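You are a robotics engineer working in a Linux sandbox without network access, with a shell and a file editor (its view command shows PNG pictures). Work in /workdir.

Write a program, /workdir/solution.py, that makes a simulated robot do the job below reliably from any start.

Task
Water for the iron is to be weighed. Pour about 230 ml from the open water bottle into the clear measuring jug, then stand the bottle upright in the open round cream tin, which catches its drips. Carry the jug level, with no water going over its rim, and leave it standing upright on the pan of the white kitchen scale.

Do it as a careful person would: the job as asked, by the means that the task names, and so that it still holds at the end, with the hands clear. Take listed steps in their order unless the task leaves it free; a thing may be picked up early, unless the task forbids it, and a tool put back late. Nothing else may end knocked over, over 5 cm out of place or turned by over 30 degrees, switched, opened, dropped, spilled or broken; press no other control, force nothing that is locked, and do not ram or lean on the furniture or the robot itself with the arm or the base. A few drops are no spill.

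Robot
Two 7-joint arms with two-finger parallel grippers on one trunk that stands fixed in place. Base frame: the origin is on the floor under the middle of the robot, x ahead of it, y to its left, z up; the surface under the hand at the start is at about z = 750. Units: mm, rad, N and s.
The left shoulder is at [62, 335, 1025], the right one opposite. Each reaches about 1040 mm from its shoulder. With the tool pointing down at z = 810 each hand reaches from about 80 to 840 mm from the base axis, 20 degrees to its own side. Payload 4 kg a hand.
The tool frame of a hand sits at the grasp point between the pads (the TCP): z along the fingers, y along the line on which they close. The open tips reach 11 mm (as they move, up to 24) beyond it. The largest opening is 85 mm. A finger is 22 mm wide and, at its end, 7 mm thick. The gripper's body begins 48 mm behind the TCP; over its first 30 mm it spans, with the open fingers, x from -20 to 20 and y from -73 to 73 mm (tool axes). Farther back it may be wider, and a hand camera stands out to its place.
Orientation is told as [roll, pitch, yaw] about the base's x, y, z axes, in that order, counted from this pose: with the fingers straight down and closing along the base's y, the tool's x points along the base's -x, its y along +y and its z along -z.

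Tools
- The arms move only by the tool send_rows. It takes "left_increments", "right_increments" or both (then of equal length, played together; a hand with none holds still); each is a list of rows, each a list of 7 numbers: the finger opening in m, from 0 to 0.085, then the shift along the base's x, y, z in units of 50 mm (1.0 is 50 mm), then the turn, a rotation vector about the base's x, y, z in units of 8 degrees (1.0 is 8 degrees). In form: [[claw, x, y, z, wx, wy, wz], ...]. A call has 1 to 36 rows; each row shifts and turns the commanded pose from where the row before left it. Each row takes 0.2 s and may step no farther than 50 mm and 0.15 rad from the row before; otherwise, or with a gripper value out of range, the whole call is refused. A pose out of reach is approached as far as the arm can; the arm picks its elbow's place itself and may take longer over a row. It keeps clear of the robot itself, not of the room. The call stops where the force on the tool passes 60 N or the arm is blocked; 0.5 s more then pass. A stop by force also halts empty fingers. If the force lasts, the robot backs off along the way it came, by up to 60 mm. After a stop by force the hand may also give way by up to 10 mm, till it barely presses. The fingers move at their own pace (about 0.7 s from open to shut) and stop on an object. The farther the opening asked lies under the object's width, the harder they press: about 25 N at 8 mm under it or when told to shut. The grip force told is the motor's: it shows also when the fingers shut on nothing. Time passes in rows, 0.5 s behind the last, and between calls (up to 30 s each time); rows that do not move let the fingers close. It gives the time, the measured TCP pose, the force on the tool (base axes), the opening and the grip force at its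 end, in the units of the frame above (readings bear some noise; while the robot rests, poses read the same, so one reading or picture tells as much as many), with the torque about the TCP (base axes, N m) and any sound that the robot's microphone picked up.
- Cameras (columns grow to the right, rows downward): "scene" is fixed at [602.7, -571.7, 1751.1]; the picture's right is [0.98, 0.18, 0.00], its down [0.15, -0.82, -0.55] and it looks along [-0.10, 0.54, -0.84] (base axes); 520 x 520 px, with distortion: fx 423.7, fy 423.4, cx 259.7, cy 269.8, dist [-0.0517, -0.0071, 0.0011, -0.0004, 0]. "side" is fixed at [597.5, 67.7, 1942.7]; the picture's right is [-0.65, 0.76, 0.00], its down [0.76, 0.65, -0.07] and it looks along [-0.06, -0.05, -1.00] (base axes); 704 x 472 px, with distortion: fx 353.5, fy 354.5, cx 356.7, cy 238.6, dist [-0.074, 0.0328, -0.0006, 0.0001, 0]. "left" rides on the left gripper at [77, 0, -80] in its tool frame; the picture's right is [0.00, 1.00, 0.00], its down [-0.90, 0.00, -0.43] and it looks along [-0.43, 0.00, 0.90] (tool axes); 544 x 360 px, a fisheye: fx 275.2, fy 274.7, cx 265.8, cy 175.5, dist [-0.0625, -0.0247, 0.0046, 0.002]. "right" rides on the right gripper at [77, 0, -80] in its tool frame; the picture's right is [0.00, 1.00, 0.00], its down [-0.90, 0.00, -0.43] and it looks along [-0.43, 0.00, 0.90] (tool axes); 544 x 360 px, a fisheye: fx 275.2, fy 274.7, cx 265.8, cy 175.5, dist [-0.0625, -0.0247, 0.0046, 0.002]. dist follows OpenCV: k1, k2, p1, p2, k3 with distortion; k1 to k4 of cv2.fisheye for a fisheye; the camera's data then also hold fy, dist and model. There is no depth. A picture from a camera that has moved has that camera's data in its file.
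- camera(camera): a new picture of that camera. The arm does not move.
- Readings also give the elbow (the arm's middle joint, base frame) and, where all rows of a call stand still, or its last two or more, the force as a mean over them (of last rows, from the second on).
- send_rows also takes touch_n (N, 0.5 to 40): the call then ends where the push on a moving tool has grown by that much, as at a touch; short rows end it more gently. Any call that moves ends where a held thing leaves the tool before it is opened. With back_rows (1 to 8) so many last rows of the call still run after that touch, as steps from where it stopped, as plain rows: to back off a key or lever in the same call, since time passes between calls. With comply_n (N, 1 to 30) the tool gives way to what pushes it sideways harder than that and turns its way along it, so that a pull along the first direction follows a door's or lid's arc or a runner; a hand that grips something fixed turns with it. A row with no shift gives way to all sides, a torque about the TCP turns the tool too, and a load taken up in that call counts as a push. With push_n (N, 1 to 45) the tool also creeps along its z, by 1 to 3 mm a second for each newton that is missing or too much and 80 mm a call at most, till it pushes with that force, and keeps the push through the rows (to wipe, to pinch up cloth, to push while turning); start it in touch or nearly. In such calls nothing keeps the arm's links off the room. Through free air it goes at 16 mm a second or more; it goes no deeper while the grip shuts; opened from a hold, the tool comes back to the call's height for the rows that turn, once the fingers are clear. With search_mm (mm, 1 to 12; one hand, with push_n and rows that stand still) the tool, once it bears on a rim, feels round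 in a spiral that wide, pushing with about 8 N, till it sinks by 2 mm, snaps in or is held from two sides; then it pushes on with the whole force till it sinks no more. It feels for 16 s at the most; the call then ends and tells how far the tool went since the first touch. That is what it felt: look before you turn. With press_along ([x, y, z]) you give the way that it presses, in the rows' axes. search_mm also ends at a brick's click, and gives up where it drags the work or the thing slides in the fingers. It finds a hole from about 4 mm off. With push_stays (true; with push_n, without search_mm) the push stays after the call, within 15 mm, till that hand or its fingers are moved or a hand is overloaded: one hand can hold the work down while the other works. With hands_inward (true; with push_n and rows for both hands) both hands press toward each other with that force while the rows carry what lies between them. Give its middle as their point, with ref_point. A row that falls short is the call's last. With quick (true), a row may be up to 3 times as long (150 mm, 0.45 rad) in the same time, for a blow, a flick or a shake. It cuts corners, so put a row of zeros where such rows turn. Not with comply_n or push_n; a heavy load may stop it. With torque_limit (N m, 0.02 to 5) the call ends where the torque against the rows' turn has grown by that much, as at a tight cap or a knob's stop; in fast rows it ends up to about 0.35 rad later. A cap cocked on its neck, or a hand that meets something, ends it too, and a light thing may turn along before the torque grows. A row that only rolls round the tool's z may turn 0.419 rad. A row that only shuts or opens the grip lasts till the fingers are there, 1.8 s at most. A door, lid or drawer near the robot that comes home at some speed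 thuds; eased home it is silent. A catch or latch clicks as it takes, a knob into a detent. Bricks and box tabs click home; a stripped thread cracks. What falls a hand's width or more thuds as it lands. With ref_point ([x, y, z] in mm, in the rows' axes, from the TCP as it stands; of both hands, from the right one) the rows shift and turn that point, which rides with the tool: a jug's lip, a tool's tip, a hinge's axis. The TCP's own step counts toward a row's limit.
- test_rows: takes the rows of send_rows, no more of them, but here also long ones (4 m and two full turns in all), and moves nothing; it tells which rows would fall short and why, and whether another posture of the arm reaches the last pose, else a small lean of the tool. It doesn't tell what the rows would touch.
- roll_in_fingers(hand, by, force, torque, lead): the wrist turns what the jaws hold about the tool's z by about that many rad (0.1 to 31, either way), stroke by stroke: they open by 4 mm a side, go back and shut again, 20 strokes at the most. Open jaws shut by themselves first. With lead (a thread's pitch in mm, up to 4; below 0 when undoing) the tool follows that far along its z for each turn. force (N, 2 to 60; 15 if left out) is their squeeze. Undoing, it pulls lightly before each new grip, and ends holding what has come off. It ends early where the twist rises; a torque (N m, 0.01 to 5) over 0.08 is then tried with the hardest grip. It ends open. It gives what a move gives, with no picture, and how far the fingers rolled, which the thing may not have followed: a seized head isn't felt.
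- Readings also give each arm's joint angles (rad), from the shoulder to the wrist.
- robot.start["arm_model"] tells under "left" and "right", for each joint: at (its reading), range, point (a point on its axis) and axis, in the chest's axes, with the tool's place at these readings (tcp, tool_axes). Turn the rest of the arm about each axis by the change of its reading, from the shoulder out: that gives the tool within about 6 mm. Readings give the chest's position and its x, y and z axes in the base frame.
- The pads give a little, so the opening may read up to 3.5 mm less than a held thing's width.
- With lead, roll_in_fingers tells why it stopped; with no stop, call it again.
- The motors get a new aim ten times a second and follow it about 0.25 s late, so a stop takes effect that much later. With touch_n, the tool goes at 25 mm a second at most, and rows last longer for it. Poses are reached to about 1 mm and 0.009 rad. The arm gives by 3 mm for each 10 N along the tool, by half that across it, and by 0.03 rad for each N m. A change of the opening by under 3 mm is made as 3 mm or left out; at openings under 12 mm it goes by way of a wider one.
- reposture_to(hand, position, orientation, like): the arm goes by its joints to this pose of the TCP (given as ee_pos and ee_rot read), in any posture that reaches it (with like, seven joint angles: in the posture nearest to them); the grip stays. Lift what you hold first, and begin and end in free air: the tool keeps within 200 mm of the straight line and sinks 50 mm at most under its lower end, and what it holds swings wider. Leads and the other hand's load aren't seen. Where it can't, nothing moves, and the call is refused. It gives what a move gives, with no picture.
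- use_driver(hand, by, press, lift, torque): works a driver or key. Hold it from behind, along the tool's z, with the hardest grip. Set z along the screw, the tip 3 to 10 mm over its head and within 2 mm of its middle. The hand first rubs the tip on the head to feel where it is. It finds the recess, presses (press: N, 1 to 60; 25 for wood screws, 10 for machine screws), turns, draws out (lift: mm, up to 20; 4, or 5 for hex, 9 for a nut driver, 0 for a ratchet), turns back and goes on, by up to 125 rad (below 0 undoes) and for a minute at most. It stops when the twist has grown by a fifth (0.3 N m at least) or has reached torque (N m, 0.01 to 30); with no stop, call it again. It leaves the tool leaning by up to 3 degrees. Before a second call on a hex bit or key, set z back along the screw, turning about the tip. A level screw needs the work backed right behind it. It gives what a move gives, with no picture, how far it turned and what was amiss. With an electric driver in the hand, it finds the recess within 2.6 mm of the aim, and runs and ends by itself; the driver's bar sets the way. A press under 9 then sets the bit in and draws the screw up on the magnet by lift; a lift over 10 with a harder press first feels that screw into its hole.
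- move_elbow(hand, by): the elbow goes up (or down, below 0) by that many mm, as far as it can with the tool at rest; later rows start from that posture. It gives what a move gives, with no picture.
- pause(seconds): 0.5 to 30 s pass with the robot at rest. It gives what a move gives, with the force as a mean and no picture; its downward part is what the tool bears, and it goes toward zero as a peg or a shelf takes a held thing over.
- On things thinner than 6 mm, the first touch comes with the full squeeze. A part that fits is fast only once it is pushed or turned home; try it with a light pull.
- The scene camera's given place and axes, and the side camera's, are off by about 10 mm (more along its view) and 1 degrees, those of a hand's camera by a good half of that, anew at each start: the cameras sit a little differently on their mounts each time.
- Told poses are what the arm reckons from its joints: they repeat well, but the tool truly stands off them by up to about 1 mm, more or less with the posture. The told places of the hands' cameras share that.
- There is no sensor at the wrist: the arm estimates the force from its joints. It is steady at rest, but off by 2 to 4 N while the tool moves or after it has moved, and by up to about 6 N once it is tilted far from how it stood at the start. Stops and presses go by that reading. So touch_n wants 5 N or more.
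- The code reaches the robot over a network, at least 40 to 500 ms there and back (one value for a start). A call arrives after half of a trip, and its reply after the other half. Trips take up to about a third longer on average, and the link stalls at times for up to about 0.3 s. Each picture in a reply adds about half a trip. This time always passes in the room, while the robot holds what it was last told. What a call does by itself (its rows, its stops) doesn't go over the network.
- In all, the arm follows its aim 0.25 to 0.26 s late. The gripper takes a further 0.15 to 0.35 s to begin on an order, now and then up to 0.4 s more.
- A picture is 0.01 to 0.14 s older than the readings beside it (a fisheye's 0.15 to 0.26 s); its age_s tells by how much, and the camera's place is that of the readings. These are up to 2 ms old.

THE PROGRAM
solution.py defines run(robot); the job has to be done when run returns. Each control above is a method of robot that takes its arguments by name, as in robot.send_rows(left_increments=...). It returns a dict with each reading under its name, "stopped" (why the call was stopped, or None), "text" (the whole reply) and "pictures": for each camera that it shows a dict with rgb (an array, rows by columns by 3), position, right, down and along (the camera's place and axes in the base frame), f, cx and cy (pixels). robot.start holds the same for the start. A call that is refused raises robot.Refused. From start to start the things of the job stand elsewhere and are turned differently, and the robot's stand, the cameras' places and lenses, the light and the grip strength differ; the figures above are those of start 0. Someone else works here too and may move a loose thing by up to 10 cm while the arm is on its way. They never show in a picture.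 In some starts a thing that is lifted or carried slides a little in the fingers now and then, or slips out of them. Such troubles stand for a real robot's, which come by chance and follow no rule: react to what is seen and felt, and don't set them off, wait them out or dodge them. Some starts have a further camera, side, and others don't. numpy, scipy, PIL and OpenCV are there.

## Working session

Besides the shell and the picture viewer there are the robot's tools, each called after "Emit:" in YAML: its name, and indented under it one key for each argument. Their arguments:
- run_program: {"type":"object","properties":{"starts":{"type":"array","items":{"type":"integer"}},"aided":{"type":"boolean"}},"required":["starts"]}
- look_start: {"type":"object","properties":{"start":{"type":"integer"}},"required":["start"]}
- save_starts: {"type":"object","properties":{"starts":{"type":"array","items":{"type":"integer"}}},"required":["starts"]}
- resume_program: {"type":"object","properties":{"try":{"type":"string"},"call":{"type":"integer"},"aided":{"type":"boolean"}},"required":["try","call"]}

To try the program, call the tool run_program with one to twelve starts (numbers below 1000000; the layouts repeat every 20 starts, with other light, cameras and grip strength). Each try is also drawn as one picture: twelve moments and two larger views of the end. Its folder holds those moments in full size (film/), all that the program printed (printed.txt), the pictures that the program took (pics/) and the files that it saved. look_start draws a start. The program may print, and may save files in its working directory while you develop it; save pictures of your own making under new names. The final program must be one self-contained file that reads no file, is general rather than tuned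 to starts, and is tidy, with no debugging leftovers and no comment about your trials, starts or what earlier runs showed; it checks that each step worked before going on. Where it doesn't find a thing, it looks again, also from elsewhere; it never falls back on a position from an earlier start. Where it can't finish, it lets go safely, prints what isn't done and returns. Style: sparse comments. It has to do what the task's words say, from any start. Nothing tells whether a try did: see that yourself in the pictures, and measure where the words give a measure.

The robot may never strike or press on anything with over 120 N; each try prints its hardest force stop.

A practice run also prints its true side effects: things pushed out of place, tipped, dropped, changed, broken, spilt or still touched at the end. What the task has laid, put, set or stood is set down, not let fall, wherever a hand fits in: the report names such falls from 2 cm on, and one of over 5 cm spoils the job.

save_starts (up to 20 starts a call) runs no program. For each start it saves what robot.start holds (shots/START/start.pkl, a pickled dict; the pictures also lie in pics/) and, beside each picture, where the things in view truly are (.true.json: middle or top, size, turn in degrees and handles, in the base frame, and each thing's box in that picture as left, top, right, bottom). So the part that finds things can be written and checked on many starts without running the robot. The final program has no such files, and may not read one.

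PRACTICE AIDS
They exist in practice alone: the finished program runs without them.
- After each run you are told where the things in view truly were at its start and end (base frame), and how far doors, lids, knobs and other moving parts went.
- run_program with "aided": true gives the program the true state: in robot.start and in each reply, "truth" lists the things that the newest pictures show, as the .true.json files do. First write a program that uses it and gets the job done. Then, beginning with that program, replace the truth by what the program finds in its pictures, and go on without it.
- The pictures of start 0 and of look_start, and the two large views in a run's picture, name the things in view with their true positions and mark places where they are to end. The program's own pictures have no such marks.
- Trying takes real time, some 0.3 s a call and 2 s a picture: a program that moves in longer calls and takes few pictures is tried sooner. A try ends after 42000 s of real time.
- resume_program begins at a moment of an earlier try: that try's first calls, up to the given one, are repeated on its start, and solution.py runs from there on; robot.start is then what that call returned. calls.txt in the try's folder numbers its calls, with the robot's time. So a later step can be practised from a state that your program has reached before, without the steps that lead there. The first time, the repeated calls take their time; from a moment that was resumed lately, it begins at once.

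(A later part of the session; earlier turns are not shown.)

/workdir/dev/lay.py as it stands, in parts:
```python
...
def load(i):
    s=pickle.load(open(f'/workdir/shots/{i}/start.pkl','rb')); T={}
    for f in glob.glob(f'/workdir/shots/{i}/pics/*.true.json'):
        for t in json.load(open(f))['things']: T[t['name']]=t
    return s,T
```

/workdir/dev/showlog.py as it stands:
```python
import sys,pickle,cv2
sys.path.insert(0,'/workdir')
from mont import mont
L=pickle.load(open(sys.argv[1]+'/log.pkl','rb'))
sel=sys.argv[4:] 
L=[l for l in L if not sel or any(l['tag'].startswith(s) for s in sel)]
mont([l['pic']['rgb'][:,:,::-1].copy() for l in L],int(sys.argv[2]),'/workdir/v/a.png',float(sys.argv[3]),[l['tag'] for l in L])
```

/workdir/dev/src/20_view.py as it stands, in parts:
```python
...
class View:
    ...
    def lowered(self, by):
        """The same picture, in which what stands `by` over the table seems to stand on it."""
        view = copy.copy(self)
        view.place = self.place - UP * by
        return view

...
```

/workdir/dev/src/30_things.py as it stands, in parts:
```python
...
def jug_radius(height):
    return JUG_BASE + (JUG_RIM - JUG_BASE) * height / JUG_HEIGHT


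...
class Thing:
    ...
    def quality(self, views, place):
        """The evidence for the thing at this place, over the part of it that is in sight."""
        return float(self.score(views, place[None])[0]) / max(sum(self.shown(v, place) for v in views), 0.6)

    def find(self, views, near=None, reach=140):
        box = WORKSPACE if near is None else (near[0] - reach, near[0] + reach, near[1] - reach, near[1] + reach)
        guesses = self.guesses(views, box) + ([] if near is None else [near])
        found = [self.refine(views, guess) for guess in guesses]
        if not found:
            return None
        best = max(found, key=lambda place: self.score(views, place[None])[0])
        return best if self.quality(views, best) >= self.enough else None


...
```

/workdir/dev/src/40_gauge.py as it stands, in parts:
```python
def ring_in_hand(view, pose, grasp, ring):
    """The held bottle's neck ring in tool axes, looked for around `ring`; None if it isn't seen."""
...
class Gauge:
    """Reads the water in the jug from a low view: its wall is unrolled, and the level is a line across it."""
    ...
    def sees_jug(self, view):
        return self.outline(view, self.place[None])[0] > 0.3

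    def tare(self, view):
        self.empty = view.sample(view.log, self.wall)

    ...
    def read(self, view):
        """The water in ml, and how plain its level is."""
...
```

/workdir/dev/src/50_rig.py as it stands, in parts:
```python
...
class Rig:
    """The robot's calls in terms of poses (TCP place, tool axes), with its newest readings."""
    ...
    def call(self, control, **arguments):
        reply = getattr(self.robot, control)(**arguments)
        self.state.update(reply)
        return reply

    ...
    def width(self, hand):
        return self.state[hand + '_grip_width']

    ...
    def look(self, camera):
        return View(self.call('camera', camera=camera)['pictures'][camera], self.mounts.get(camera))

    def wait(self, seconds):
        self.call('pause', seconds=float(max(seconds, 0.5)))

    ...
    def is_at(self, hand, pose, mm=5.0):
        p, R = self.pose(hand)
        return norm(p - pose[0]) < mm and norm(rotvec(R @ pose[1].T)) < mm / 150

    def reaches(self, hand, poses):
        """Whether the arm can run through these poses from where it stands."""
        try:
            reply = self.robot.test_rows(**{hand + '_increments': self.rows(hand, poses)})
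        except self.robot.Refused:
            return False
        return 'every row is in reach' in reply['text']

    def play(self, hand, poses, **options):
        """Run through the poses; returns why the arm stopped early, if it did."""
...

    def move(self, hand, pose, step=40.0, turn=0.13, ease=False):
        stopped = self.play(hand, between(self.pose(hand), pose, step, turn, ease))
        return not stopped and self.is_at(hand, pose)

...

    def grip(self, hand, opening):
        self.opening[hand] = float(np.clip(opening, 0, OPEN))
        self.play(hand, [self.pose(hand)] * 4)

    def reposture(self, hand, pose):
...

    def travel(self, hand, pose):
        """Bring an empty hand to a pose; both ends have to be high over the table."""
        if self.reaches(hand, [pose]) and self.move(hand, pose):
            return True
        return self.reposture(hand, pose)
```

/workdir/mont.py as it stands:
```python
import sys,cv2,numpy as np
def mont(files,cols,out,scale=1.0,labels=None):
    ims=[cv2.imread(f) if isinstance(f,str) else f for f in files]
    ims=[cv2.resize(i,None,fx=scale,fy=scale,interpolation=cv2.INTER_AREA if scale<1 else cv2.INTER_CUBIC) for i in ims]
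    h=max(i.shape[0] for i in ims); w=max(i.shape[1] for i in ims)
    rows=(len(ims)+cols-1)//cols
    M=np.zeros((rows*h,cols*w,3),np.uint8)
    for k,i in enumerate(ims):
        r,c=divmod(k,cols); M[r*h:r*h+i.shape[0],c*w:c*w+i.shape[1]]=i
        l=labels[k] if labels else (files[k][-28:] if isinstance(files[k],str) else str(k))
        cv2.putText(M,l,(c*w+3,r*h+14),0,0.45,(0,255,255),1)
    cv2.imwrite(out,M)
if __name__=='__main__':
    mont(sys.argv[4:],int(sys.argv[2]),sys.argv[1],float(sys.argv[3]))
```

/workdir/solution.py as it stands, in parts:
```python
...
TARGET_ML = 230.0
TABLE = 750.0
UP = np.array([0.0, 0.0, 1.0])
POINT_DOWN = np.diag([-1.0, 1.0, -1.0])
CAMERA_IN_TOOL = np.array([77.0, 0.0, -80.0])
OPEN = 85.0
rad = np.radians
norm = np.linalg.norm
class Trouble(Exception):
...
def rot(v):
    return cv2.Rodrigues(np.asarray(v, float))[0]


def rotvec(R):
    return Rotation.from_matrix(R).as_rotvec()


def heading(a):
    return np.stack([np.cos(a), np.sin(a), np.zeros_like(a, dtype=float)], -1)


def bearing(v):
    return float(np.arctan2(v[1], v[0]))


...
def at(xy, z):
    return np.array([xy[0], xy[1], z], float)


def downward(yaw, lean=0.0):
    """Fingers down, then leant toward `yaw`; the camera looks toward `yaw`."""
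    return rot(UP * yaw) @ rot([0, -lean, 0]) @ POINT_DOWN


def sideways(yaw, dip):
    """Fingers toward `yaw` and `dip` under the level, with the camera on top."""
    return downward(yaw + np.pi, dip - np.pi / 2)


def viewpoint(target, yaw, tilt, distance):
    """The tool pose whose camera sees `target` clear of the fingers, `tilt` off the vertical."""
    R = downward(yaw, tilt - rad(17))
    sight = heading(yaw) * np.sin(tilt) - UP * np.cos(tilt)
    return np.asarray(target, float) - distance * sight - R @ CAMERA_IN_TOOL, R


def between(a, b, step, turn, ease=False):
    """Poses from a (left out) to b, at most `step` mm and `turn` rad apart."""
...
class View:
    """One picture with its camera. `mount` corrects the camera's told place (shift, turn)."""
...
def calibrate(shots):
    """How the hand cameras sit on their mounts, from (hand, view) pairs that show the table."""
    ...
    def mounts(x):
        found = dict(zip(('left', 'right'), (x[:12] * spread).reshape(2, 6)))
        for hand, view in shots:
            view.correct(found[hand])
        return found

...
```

```bash
cd /workdir/dev; cat > src/55_room.py <<'E'


# Keeping clear of things

def hand_balls(opening):
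    """Balls [x, y, z, radius] in tool axes that enclose a hand, its camera and its wrist."""
    w = opening / 2
    half = [(0, w + 6, 8, 12), (0, w + 6, -10, 12), (0, w + 6, -28, 12), (0, w + 12, -48, 22), (0, w + 12, -70, 22),
            (-45, 14, -100, 15), (-45, 14, -120, 15), (60, 20, -165, 28)]
    middle = [(85, 0, -92, 22), (0, 0, -110, 42)] + [(0, 0, z, 48) for z in (-160, -210, -260, -310)]
    return np.vstack([half, np.multiply(half, [1, -1, 1, 1]), middle])


def posed(balls, poses):
    return np.vstack([np.c_[p + balls[:, :3] @ R.T, balls[:, 3]] for p, R in poses])


def gap_between(balls, others):
    return (norm(balls[:, None, :3] - others[:, :3], axis=-1) - balls[:, 3:] - others[:, 3]).min()


class Room:
    """Where the things are, and moves that keep clear of them."""

    def __init__(self, rig):
        self.rig = rig
        self.places = {}
        self.floor = {JUG: 0.0, BOTTLE: 0.0, TIN: 0.0, SCALE: 0.0}
        self.held = {'left': None, 'right': None}
        self.load = {'left': np.empty((0, 4)), 'right': np.empty((0, 4))}

    def balls(self, hand, poses):
        return posed(np.vstack([hand_balls(self.rig.opening[hand]), self.load[hand]]), poses)

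    def gap(self, hand, poses, ignore=(), other_hand=True):
        """The least distance of a hand and its load from everything else."""
        balls = self.balls(hand, poses)
        x, y, z, r = balls.T
        gaps = [z - r - TABLE - 12, np.hypot(np.maximum(x - 165, 0), np.maximum(z - 900, 0)) - r]
        for thing, place in self.places.items():
            if thing not in ignore and thing not in self.held.values():
                for offset, radius, height in thing.posts:
                    centre = place + offset * heading(place[2])
                    aside = np.hypot(x - centre[0], y - centre[1]) - radius
                    above = z - TABLE - self.floor[thing] - height
                    gaps.append(np.hypot(np.maximum(aside, 0), np.maximum(above, 0)) - r)
        gap = np.min(gaps)
        if other_hand:
            other = 'left' if hand == 'right' else 'right'
            gap = min(gap, gap_between(balls, self.balls(other, [self.rig.pose(other)])))
        return gap

    def route(self, hand, goal):
        """The lowest clear way to a pose, as its corners; None if there is none."""
        start = self.rig.pose(hand)
        margin = min(25, self.gap(hand, [start]) - 1, self.gap(hand, [goal]) - 1)
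        top = max(start[0][2], goal[0][2])
        ways = [[goal]] + [[(at(start[0], top + rise), start[1]), (at(goal[0], top + rise), goal[1]), goal]
                           for rise in range(0, 241, 30)]
        for corners in ways:
            poses = [pose for a, b in zip([start] + corners, corners) for pose in between(a, b, 12, 0.06)]
            if self.gap(hand, poses) >= margin:
                return corners
        return None

    def can_go(self, hand, goal, onward=()):
        corners = self.route(hand, goal)
        return corners is not None and self.rig.reaches(hand, corners + list(onward))

    def go(self, hand, goal):
        corners = self.route(hand, goal)
        if corners is None:
            raise Trouble(f'the {hand} hand has no clear way')
        pace = (40, 0.13, False) if self.held[hand] is None else (24, 0.09, True)
        self.rig.through(hand, corners, *pace)

    # Looking

    def vantages(self, hand, target, tilt, distance):
        """Clear poses from which the hand's camera sees the target, the nearest first."""
        p, R = self.rig.pose(hand)
        poses = [viewpoint(target, yaw, side * tilt, distance) for yaw in rad(np.arange(0, 360, 20)) for side in (1, -1)]
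        poses = [pose for pose in poses if pose[0][0] > 260 and self.gap(hand, [pose]) > 50]
        return sorted(poses, key=lambda pose: norm(pose[0] - p) + 250 * norm(rotvec(pose[1] @ R.T)))

    def watch(self, hand, thing, tilt=30, distance=400, apart=()):
        """Go to look at a thing, away from the cameras' places in `apart`."""
        for pose in self.vantages(hand, at(self.places[thing], TABLE + 80), rad(tilt), distance):
            camera = pose[0] + pose[1] @ CAMERA_IN_TOOL
            if all(norm(camera - place) > 170 for place in apart) and self.can_go(hand, pose):
                self.go(hand, pose)
                return True
        return False

    def spot(self, thing, views, reach=140):
        return thing.find([view.lowered(self.floor[thing]) for view in views], self.places[thing], reach)

    def still_there(self, hand, thing):
        """Whether a new picture shows the thing about where it was; its place is then refined."""
        place = self.spot(thing, [self.rig.look(hand)])
        if place is None or norm((place - self.places[thing])[:2]) > 12:
            return False
        self.places[thing] = at(place, self.places[thing][2])
        return True

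    def search(self, hand, thing, tilt=30, distance=400):
        """Find a thing anew, from several sides."""
        views = []
        while len(views) < 5 and self.watch(hand, thing, tilt, distance + 30 * len(views), [v.place for v in views]):
            views.append(self.rig.look(hand))
            place = self.spot(thing, views, 200) if len(views) > 1 else None
            if place is not None:
                self.places[thing] = place
                return
        raise Trouble(f'the {thing.name} is not to be found standing')
E
python3 - <<'E'
p='/workdir/dev/src/50_rig.py'; s=open(p).read()
a=s.index("    def move(self"); b=s.index("    def grip(self")
s=s[:a]+'''    def through(self, hand, corners, step=40.0, turn=0.13, ease=False):
        legs = zip([self.pose(hand)] + corners, corners)
        self.follow(hand, [pose for a, b in legs for pose in between(a, b, step, turn, ease)])

    def follow(self, hand, poses):
        stopped = self.play(hand, poses)
        if stopped or not self.is_at(hand, poses[-1], 8):
            raise Trouble(f'the {hand} hand stopped short ({stopped or "out of reach"})')

    def shift(self, hand, by, step=30.0, ease=False):
        p, R = self.pose(hand)
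        self.through(hand, [(p + by, R)], step, ease=ease)

    def back_off(self, hand, distance):
        self.shift(hand, -distance * self.pose(hand)[1][:, 2], 25, True)

    def lower(self, hand, height):
        """Let a held thing down until it stands, which should be with the TCP at `height`."""
        for _ in range(8):
            p, R = self.pose(hand)
            levels = [*np.arange(p[2] - 5, height + 12, -5), *np.arange(min(p[2] - 2, height + 12), height - 7, -2)]
            stopped = self.play(hand, [(at(p, z), R) for z in levels], touch_n=5.5)
            reached = self.pose(hand)[0][2]
            if not stopped or reached < height + 3 or p[2] - reached < 3:
                break
        return reached - height

'''+s[b:]
a=s.index("    def travel(self")
s=s[:a]+'''    def travel(self, hand, pose):
        """Bring an empty hand to a pose; both ends have to be high over the table."""
        if self.reaches(hand, [pose]):
            self.play(hand, between(self.pose(hand), pose, 40, 0.13))
        return self.is_at(hand, pose) or self.reposture(hand, pose)
'''
open(p,'w').write(s)
E
cat > src/60_job.py <<'E'


# The job

SURVEY = (('right', (420, -160), -10, 12, 380), ('left', (820, 130), 0, 38, 450), ('left', (520, 110), 50, 12, 400),
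          ('left', (580, 40), 95, -30, 440), ('right', (540, -120), -90, 15, 390), ('right', (390, 80), -170, 8, 390),
          ('right', (420, 90), -250, 35, 430))
SECOND_SURVEY = (('right', (330, -60), -220, 20, 460), ('right', (560, -60), -160, 20, 460),
                 ('left', (700, 150), 100, -20, 480), ('left', (400, 160), 70, -10, 460))
RIGHT_REST = viewpoint(at((400, -130), TABLE + 50), rad(110), rad(25), 400)
DIP, GRASP_HEIGHT, BOTTLE_GRIP = rad(22), 111.0, 53.0
TILTS = np.array([0, 15, 30, 45, 55, 65, 72, 79, 86, 93, 100.0])
LIP_HEIGHTS = np.array([245, 245, 240, 228, 212, 196, 186, 176, 168, 165, 165.0])
LIP_BACK = np.array([170, 140, 100, 55, 28, 20, 20, 20, 20, 20, 20.0])
ML_PER_DEGREE = 22.0
PINCH_DEPTH, CARRY_HEIGHT = 24.0, 42.0


class Job:
    def __init__(self, robot):
        self.rig = Rig(robot)
        self.room = Room(self.rig)
        self.places = self.room.places
        self.water = 0.0
        self.tilt, self.tipped = 0.0, None

    def survey(self):
        rig, shots, placed_hands = self.rig, [], set()
        for plan in (SURVEY, SECOND_SURVEY):
            for hand, xy, yaw, tilt, distance in plan:
                pose = viewpoint(at(xy, TABLE + 50), rad(yaw), rad(tilt), distance)
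                if hand in placed_hands or not rig.reposture(hand, pose):
                    rig.travel(hand, pose)
                placed_hands.add(hand)
                shots.append((hand, rig.look(hand)))
            rig.travel('right', RIGHT_REST)
            rig.mounts = calibrate(shots) or {}
            found = {thing: thing.find([view for _, view in shots]) for thing in (JUG, BOTTLE, TIN, SCALE)}
            missing = [thing.name for thing, place in found.items() if place is None]
            if rig.mounts and not missing:
                break
        if missing:
            raise Trouble('not found: ' + ', '.join(missing))
        self.places.update(found)

    # The bottle in the left hand

    def bottle_grasp(self, yaw, back=0.0, rise=0.0):
        R = sideways(yaw, DIP)
        return at(self.places[BOTTLE], TABLE + GRASP_HEIGHT + rise) - back * R[:, 2], R

    def choose_bottle_yaw(self):
        def cost(yaw):
            way = [self.bottle_grasp(yaw, back, max(back - 70, 0) / 2) for back in range(0, 151, 15)]
            return abs(yaw - rad(-88)) * 20 - min(self.room.gap('left', way, [BOTTLE]), 35)

        for yaw in sorted(rad(np.arange(-130, 1, 7)), key=cost):
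            way = [self.bottle_grasp(yaw, back) for back in (70, 35, 0)]
            if self.room.gap('left', way, [BOTTLE]) > 6 and self.room.can_go('left', self.bottle_grasp(yaw, 150, 40), way):
                return yaw
        raise Trouble('there is no room to take the bottle')

    def take_bottle(self):
        rig, room = self.rig, self.room
        for _ in range(5):
            yaw = self.choose_bottle_yaw()
            room.go('left', self.bottle_grasp(yaw, 150, 40))
            if room.still_there('left', BOTTLE):
                rig.through('left', [self.bottle_grasp(yaw, 70)], 25, ease=True)
                if room.still_there('left', BOTTLE):
                    rig.through('left', [self.bottle_grasp(yaw, 55), self.bottle_grasp(yaw)], 14)
                    rig.grip('left', BOTTLE_GRIP)
                    if self.bottle_gripped():
                        return
                    rig.grip('left', OPEN)
                rig.back_off('left', 100)
            room.search('left', BOTTLE)
        raise Trouble('the bottle could not be taken')

    def bottle_gripped(self):
        self.upright = self.rig.pose('left')[1].T @ UP
        expected = self.upright * (RING_HEIGHT - GRASP_HEIGHT)
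        ring = ring_in_hand(self.rig.look('left'), self.rig.pose('left'), np.zeros(3), expected)
        if ring is None or norm(ring - expected) > 13 or self.rig.width('left') < BOTTLE_GRIP + 1.5:
            return False
        self.ring, self.ring_bias = expected, expected - ring
        self.room.held['left'] = BOTTLE
        self.note_bottle()
        return True

    def note_bottle(self):
        self.axis = self.ring / norm(self.ring)
        self.dip = np.arctan2(-self.axis[2], self.axis[0])
        self.foot = self.ring - RING_HEIGHT * self.axis
        self.room.load['left'] = np.array([[*(self.foot + h * self.axis), r] for h, r in
                                           ((20, 32), (55, 32), (90, 32), (125, 32), (155, 26), (180, 18), (200, 16))])

    def check_bottle(self):
        """Follow the bottle if it slides in the fingers."""
        for _ in range(2):
            ring = ring_in_hand(self.rig.look('left'), self.rig.pose('left'), np.zeros(3), self.ring - self.ring_bias)
            if ring is not None:
                if norm(ring + self.ring_bias - self.ring) > 2.5:
                    self.ring = (ring + self.ring_bias) * [1, 0, 1]
                    self.note_bottle()
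                return
        if self.rig.width('left') < BOTTLE_GRIP + 1:
            raise Trouble('the bottle has slipped out of the hand')

    def bottle_at(self, xy, height, yaw):
        """The tool pose that has the bottle upright with its foot `height` over the table."""
        R = sideways(yaw, self.dip)
        return at(xy, TABLE + height) - R @ self.foot, R

    def release(self, hand, distance):
        self.rig.grip(hand, OPEN)
        self.room.held[hand], self.room.load[hand] = None, np.empty((0, 4))
        self.rig.back_off(hand, distance)

    # Pouring

    def pouring(self, yaw):
        """The tool pose as a function of the bottle's tilt, and how much higher than usual it is."""
        forward = heading(yaw)
        mouthward = np.cross(forward, UP)
        jug = self.places[JUG].copy()

        def pose(tilt, lift):
            Q = rot(forward * rad(tilt))
            R = Q @ sideways(yaw, self.dip)
            lip = R @ (self.foot + BOTTLE_HEIGHT * self.axis) + 12 * Q @ mouthward
            height, back = np.interp(tilt, TILTS, LIP_HEIGHTS) + lift, np.interp(tilt, TILTS, LIP_BACK)
            return at(jug, TABLE + height) - back * mouthward - lip, R

        def clear(tilt, lift):
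            return self.room.gap('left', [pose(tilt + d, lift) for d in (-4, 0, 4)], other_hand=False) > 8

        lifts = [next((lift for lift in range(0, 120, 3) if clear(tilt, lift)), 120) for tilt in TILTS]
        return lambda tilt: pose(tilt, np.interp(tilt, TILTS, lifts)), np.mean(lifts[6:]) + 0.2 * max(lifts)

    def plan_pour(self):
        options = [(*self.pouring(yaw), yaw) for yaw in rad(np.arange(-125, -59, 5))]
        options.sort(key=lambda option: option[1] + 30 * abs(option[2] - rad(-100)))
        for most in (100, 96, 93):
            for tipped, _, yaw in options:
                if self.room.can_go('left', tipped(0), [tipped(tilt) for tilt in np.linspace(10, most, 10)]):
                    return tipped, yaw, most
        raise Trouble('the jug is out of reach for pouring')

    def gauge_pose(self, yaw, path):
        """A low view of the jug for the right hand, clear of the left hand's path."""
        jug = self.places[JUG]
        for turn in rad(np.array([0, -15, 15, -30, 30, -45, 45]) + 200):
            pose = at(jug, TABLE + 130) - 140 * heading(yaw + turn), downward(yaw + turn, rad(32))
            if min(self.room.gap('right', [pose]), gap_between(self.room.balls('right', [pose]), path)) > 20 \
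                    and self.room.can_go('right', pose):
                return pose
        raise Trouble('there is no room to watch the jug')

    def tip(self, tilt, step):
        tilts = np.linspace(self.tilt, tilt, int(np.ceil(abs(tilt - self.tilt) / step)) + 1)[1:]
        self.tilt = max(self.tilt, tilt)
        self.rig.follow('left', between(self.rig.pose('left'), self.tipped(tilts[0]), 8, 0.08)
                        + [self.tipped(t) for t in tilts[1:]])
        self.tilt = tilt

    def pour(self):
        rig, room = self.rig, self.room
        self.take_bottle()
        rig.shift('left', 30 * UP, 8, True)
        self.check_bottle()
        for _ in range(4):
            if not (room.watch('right', JUG) and room.still_there('right', JUG)):
                room.search('right', JUG)
            self.tipped, yaw, most = self.plan_pour()
            room.go('left', self.tipped(0))
            room.go('right', self.gauge_pose(yaw, room.balls('left', map(self.tipped, TILTS))))
            done = self.fill(most)
            self.right_bottle()
            if done:
                return
        raise Trouble('the jug does not stay in its place')

    def right_bottle(self):
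        if self.tilt > 0:
            self.tip(0, 3)

    def fill(self, most):
        """Tilt the bottle step by step up to the wanted level; False if the jug has been moved."""
        rig = self.rig
        self.check_bottle()
        self.tip(50, 2.5)
        self.check_bottle()
        view = rig.look('right')
        gauge = Gauge(view, self.places[JUG])
        if not gauge.sees_jug(view):
            return False
        if self.water == 0:
            gauge.tare(view)
        self.tip(68, 1.5)
        tilt = 80.0
        for _ in range(20):
            self.tip(tilt, 0.4)
            rig.wait(5)
            view = rig.look('right')
            if not gauge.sees_jug(view):
                return False
            water, plain = gauge.read(view)
            self.water = water if plain > 0.6 else self.water
            if self.water > TARGET_ML - 5:
                return True
            if tilt >= most:
                break
            self.check_bottle()
            tilt = min(tilt + np.clip(0.8 * (TARGET_ML - self.water) / ML_PER_DEGREE, 0.2, 3), most)
        raise Trouble(f'only about {self.water:.0f} ml could be poured')

    # The bottle into the tin

    def tin_spot(self):
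        """A reachable place in the tin, a little toward the hand, and the hand's yaw there."""
        tin = self.places[TIN]
        toward = bearing(at(tin, 0) - self.rig.arms['left'].points[1])
        for nearer in (15, 38):
            for yaw in toward + rad(np.array([0, -20, 20, -40])):
                xy = at(tin, 0) - nearer * heading(yaw)
                if self.room.can_go('left', self.bottle_at(xy, TIN_HEIGHT + 35, yaw), [self.bottle_at(xy, 0, yaw)]):
                    return xy, yaw
        raise Trouble('the tin is out of reach')

    def stand_bottle(self):
        rig, room = self.rig, self.room
        for _ in range(4):
            if room.held['left'] is None:
                self.take_bottle()
                rig.shift('left', 30 * UP, 8, True)
            if not (room.watch('right', TIN, 50, 540) and room.still_there('right', TIN)):
                room.search('right', TIN, 50, 540)
            self.check_bottle()
            xy, yaw = self.tin_spot()
            room.go('left', self.bottle_at(xy, TIN_HEIGHT + 35, yaw))
            self.check_bottle()
            if not room.still_there('right', TIN):
                continue
            rig.through('left', [self.bottle_at(xy, TIN_HEIGHT + 15, yaw)], 10)
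            if rig.lower('left', self.bottle_at(xy, TIN_FLOOR, yaw)[0][2]) > 25:
                rig.through('left', [self.bottle_at(xy, TIN_HEIGHT + 35, yaw)], 10)
                continue
            self.places[BOTTLE], room.floor[BOTTLE] = xy, TIN_FLOOR
            self.release('left', 130)
            if self.bottle_in_tin():
                return
        raise Trouble('the bottle is not in the tin')

    def bottle_in_tin(self):
        room = self.room
        if not room.still_there('left', BOTTLE):
            room.search('left', BOTTLE)
        self.rig.shift('left', 160 * UP)
        if not room.still_there('right', TIN):
            room.search('right', TIN, 50, 540)
        return norm((self.places[BOTTLE] - self.places[TIN])[:2]) < TIN_RADIUS - 20

    # The jug onto the scale

    def jug_grasp(self, angle, turn, back=0.0):
        """Fingers astride the jug's wall, at this angle from its handle."""
        jug = self.places[JUG]
        outward = heading(jug[2] + angle)
        taper = np.arctan2(JUG_RIM - JUG_BASE, JUG_HEIGHT)
        R = rot(np.cross(UP, outward) * taper) @ downward(jug[2] + angle + turn)
        height = JUG_HEIGHT - PINCH_DEPTH
        return at(jug, TABLE + self.room.floor[JUG] + height) + (jug_radius(height) - 1) * outward - back * R[:, 2], R

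    def pan(self):
        return at(self.places[SCALE] + PAN_OFFSET * heading(self.places[SCALE][2]), TABLE + SCALE_HEIGHT)

    def choose_jug_grasp(self):
        p, R = self.rig.pose('right')
        carry = self.pan() - at(self.places[JUG], TABLE + self.room.floor[JUG])

        def cost(option):
            q, S = self.jug_grasp(*option)
            return norm(rotvec(S @ R.T)) + 2 * abs(abs(option[0]) - np.pi / 2)

        options = [(side * angle, turn) for side in (1, -1) for angle in rad([90, 70, 108]) for turn in rad([90, -90])]
        for option in sorted(options, key=cost):
            q, S = self.jug_grasp(*option)
            onward = [(q, S), (q + 45 * UP, S), (q + carry + 25 * UP, S), (q + carry, S), (q + carry + 150 * UP, S)]
            if self.room.gap('right', [(q, S)], [JUG]) > 10 and self.room.can_go('right', self.jug_grasp(*option, 150), onward):
                return option
        raise Trouble('the jug is out of reach')

    def take_jug(self):
        rig, room = self.rig, self.room
        for _ in range(5):
            option = self.choose_jug_grasp()
            room.go('right', self.jug_grasp(*option, 150))
            if room.still_there('right', JUG):
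                rig.through('right', [self.jug_grasp(*option, 70)], 25, ease=True)
                if room.still_there('right', JUG):
                    rig.through('right', [self.jug_grasp(*option)], 14)
                    rig.grip('right', 0)
                    if 2 < rig.width('right') < 10:
                        p, R = rig.pose('right')
                        self.jug_offset = p - at(self.places[JUG], TABLE + room.floor[JUG])
                        room.held['right'] = JUG
                        return
                    rig.grip('right', OPEN)
                rig.back_off('right', 100)
            room.search('right', JUG)
        raise Trouble('the jug could not be taken')

    def carry_jug(self):
        rig, room = self.rig, self.room
        R = rig.pose('right')[1]
        rig.through('right', [(at(rig.pose('right')[0], TABLE + CARRY_HEIGHT + self.jug_offset[2]), R)], 8, ease=True)
        for _ in range(4):
            rig.through('right', [(at(self.pan(), TABLE + CARRY_HEIGHT) + self.jug_offset, R)], 20, ease=True)
            if room.still_there('right', SCALE):
                break
            room.search('left', SCALE, 45, 520)
        else:
            raise Trouble('the scale does not stay in its place')
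        self.places[JUG] = at(rig.pose('right')[0] - self.jug_offset, self.places[JUG][2])
        room.floor[JUG] = SCALE_HEIGHT
        rig.lower('right', TABLE + SCALE_HEIGHT + self.jug_offset[2])
        self.release('right', 150)

    def weigh(self):
        room = self.room
        for _ in range(4):
            if not (room.watch('right', SCALE) and room.still_there('right', SCALE)):
                room.search('right', SCALE)
            self.take_jug()
            self.carry_jug()
            for thing in (JUG, SCALE):
                if not room.still_there('right', thing):
                    room.search('right', thing)
            if norm((self.places[JUG] - self.pan())[:2]) < 18:
                return
        raise Trouble('the jug is not on the pan')

    def let_go(self):
        pass


def run(robot):
    job = Job(robot)
    steps = [('finding the things', job.survey), ('pouring the water', job.pour),
             ('standing the bottle in the tin', job.stand_bottle), ('putting the jug on the scale', job.weigh)]
    for i, (_, step) in enumerate(steps):
        try:
            step()
        except (Trouble, robot.Refused) as trouble:
            job.let_go()
            print(f'Stopped: {trouble}. Not done: ' + '; '.join(words for words, _ in steps[i:]) + '.')
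            return
    print(f'Done, with about {job.water:.0f} ml in the jug.')
E
cat > devhook.py <<'E'


import pickle, time, sys, traceback
np.set_printoptions(precision=1, suppress=True, linewidth=180)
LOG, CALLS, NOTES, JOBS = [], [], [], []
_call, _run, _init, _spot, _read, _check = Rig.call, run, Job.__init__, Room.spot, Gauge.read, Job.check_bottle
def _where(n=4):
    f = sys._getframe(2); names = []
    while f and len(names) < n:
        if f.f_code.co_name[0] not in '_<' and f.f_code.co_name not in ('run', 'call', 'play', 'follow', 'through'): names.append(f.f_code.co_name)
        f = f.f_back
    return '<'.join(names)
def note(s): CALLS.append('      # ' + s); NOTES.append(s)
def _dev_look(self, camera):
    pic = self.call('camera', camera=camera)['pictures'][camera]
    j = JOBS[-1]
    LOG.append(dict(tag='%d %s' % (len(LOG), _where(3)), cam=camera, pic=pic, mount=self.mounts.get(camera), tilt=j.tilt,
                    places={t.name: p.copy() for t, p in j.places.items()}, floor={t.name: f for t, f in j.room.floor.items()},
                    r={k: v for k, v in self.state.items() if k not in ('pictures', 'text', 'arm_model')}))
    return View(pic, self.mounts.get(camera))
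def _dev_call(self, control, **a):
    r = _call(self, control, **a)
    if control != 'camera':
        h = a.get('hand') or ('right' if 'right_increments' in a else 'left')
        CALLS.append('%5.1f %s %-5s p%s q%s el%s F%s w%s/%s %s %s' % (r['t'], _where(2), h, np.round(r[h + '_ee_pos']).astype(int).tolist(), np.round(r[h + '_joint angles'], 1).tolist(), np.round(r[h + '_elbow']).astype(int).tolist(), r[h + '_force'], r[h + '_grip_width'], r[h + '_grip_force'], r['stopped'] or '', ' | '.join(l for l in r['text'].split('\n') if not l.startswith(('left_', 'right_', 't:', 'chest', 'truth')) and 'allow a turn' not in l)[:200]))
    return r
def _dev_init(self, robot): _init(self, robot); JOBS.append(self)
def _dev_spot(self, thing, views, reach=140):
    p = _spot(self, thing, views, reach); old = self.places[thing]
    V = [v.lowered(self.floor[thing]) for v in views]
    note('pic %d spot %s n%d %s q%.2f' % (len(LOG) - 1, thing.name, len(views), None if p is None else (p - old)[:2], thing.quality(V, old if p is None else p)))
    return p
def _dev_read(self, view):
    r = _read(self, view); note('pic %d tilt %.1f read %.0f plain %.2f' % (len(LOG) - 1, JOBS[-1].tilt, *r)); return r
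def _dev_check(self):
    old = self.ring; _check(self)
    if self.ring is not old: note('pic %d SLIDE %s' % (len(LOG) - 1, self.ring - old))
Rig.look, Rig.call, Job.__init__, Room.spot, Gauge.read, Job.check_bottle = _dev_look, _dev_call, _dev_init, _dev_spot, _dev_read, _dev_check
def _display(job):
    if job.room.floor[JUG] > 0 and job.room.held['right'] is None:
        s = job.places[SCALE]
        pose = at(job.pan() - 125 * heading(s[2]), 1000), downward(s[2] + np.pi)
        for yaw in (0, 60, -60, 120, -120, 180):
            pose = viewpoint(at(s - 86 * heading(s[2]), 768), s[2] + np.pi + rad(yaw), rad(-12 * np.cos(rad(yaw))), 290)
            if job.room.gap('right', [pose]) > 15 and job.room.can_go('right', pose):
                job.room.go('right', pose); break
        job.rig.look('right'); LOG[-1]['tag'] = 'disp'
def run(robot):
    try:
        _run(robot)
        try: _display(JOBS[-1])
        except Trouble as e: print('display', e)
    finally:
        pickle.dump(LOG, open('log.pkl', 'wb')); pickle.dump({k: v for k, v in robot.start.items()}, open('start.pkl', 'wb'))
        open('moves.txt', 'w').write('\n'.join(CALLS) + '\n'); open('notes.txt', 'w').write('\n'.join(NOTES) + '\n')
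E
cat > build.sh <<'E'
#!/bin/bash
cd /workdir/dev
if [ "$1" = final ]; then cat src/*.py > ../solution.py; else cat src/*.py devhook.py > ../solution.py; fi
python3 -m py_compile ../solution.py && wc -l ../solution.py
E
chmod +x build.sh; ./build.sh
```

```text
1243 ../solution.py
```

Emit:
run_program:
  starts: [1]
  aided: true

```text
start 1: the program ran to its end; ended at 178 s after 102 calls; force stops 0; side effects: none; picture: runs/008_start1/film.png
truly, at the start (base frame, mm): water bottle middle [439.0, 43.0, 856.0], turned 2.0 degrees; measuring jug middle [273.0, 175.0, 822.0], turned 102.0 degrees; button tin top [818.0, 129.0, 754.0], turned 180.0 degrees; kitchen scale pan top [328.0, -170.0, 768.0], turned -90.0 degrees; kitchen scale middle [310.0, -170.0, 759.0], turned -90.0 degrees; top dotted square middle [566.0, -142.0, 755.0], its own corners [[428.0, -56.0, 754.0], [460.0, -257.0, 755.0], [700.0, -232.0, 755.0], [679.0, -25.0, 753.0]], 100% lying open; dotted square middle [565.0, -137.0, 753.0], its own corners [[444.0, -35.0, 752.0], [463.0, -263.0, 754.0], [700.0, -238.0, 753.0], [653.0, -14.0, 752.0]], 100% lying open; dotted square middle [567.0, -145.0, 754.0], its own corners [[430.0, -57.0, 753.0], [460.0, -261.0, 754.0], [701.0, -237.0, 754.0], [678.0, -26.0, 752.0]], 100% lying open; dotted square middle [565.0, -138.0, 752.0], its own corners [[444.0, -34.0, 751.0], [467.0, -268.0, 752.0], [703.0, -238.0, 752.0], [648.0, -11.0, 751.0]], 100% lying open; dotted square middle [567.0, -147.0, 753.0], its own corners [[429.0, -55.0, 751.0], [460.0, -267.0, 753.0], [702.0, -240.0, 753.0], [678.0, -25.0, 751.0]], 100% lying open; dotted square middle [566.0, -148.0, 752.0], its own corners [[429.0, -57.0, 751.0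], [458.0, -271.0, 752.0], [698.0, -240.0, 751.0], [677.0, -26.0, 751.0]], 100% lying open; dotted square middle [565.0, -134.0, 751.0], its own corners [[443.0, -30.0, 750.0], [466.0, -265.0, 751.0], [702.0, -233.0, 751.0], [651.0, -8.0, 750.0]], 100% lying open; kitchen scale tare button middle [224.0, -225.0, 769.0], slid to -0.0 (shut 0.0, open 2.0)
truly, at the end (base frame, mm): water bottle middle [786.0, 140.0, 860.0], turned 90.0 degrees; measuring jug middle [273.0, 175.0, 822.0], turned 102.0 degrees; button tin top [818.0, 129.0, 754.0], turned 180.0 degrees; kitchen scale pan top [328.0, -170.0, 768.0], turned -90.0 degrees; lid middle [620.0, 200.0, 756.0], turned -90.0 degrees; button tin middle [818.0, 129.0, 792.0], turned 180.0 degrees; top dotted square middle [566.0, -142.0, 755.0], its own corners [[428.0, -56.0, 754.0], [460.0, -257.0, 755.0], [700.0, -232.0, 755.0], [679.0, -25.0, 753.0]], 100% lying open; dotted square middle [567.0, -145.0, 754.0], its own corners [[430.0, -57.0, 753.0], [460.0, -261.0, 754.0], [701.0, -237.0, 754.0], [678.0, -26.0, 752.0]], 100% lying open; dotted square middle [565.0, -137.0, 753.0], its own corners [[444.0, -35.0, 752.0], [463.0, -263.0, 754.0], [700.0, -238.0, 753.0], [653.0, -14.0, 752.0]], 100% lying open; dotted square middle [567.0, -147.0, 753.0], its own corners [[429.0, -55.0, 751.0], [460.0, -267.0, 753.0], [702.0, -240.0, 753.0], [678.0, -25.0, 751.0]], 100% lying open; dotted square middle [565.0, -138.0, 752.0], its own corners [[444.0, -34.0, 751.0], [467.0, -268.0, 752.0], [703.0, -238.0, 752.0], [648.0, -11.0, 751.0]], 100% lying open; dotted square middle [566.0, -148.0, 752.0], its own corners [[429.0, -57.0, 751.0], [458.0, -271.0, 752.0], [698.0, -240.0, 751.0], [677.0, -26.0, 751.0]], 100%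 lying open; dotted square middle [565.0, -134.0, 751.0], its own corners [[443.0, -30.0, 750.0], [466.0, -265.0, 751.0], [702.0, -233.0, 751.0], [651.0, -8.0, 750.0]], 100% lying open; dotted square middle [566.0, -147.0, 750.0], its own corners [[431.0, -54.0, 750.0], [457.0, -269.0, 750.0], [701.0, -241.0, 750.0], [676.0, -24.0, 750.0]], 100% lying open; muslin square middle [838.0, -157.0, 752.0], its own corners [[708.0, -37.0, 752.0], [698.0, -282.0, 750.0], [957.0, -286.0, 752.0], [994.0, -20.0, 751.0]], 100% lying open; muslin square middle [840.0, -165.0, 753.0], its own corners [[707.0, -50.0, 753.0], [701.0, -279.0, 751.0], [951.0, -290.0, 753.0], [1009.0, -38.0, 751.0]], 100% lying open
truly, parts that move: kitchen scale tare button slides from 0 (shut) to 2 (open) mm: -0 at the start, -0 to -0 on the way, -0 at the end
Stopped: the bottle is not to be found standing. Not done: standing the bottle in the tin; putting the jug on the scale.
```

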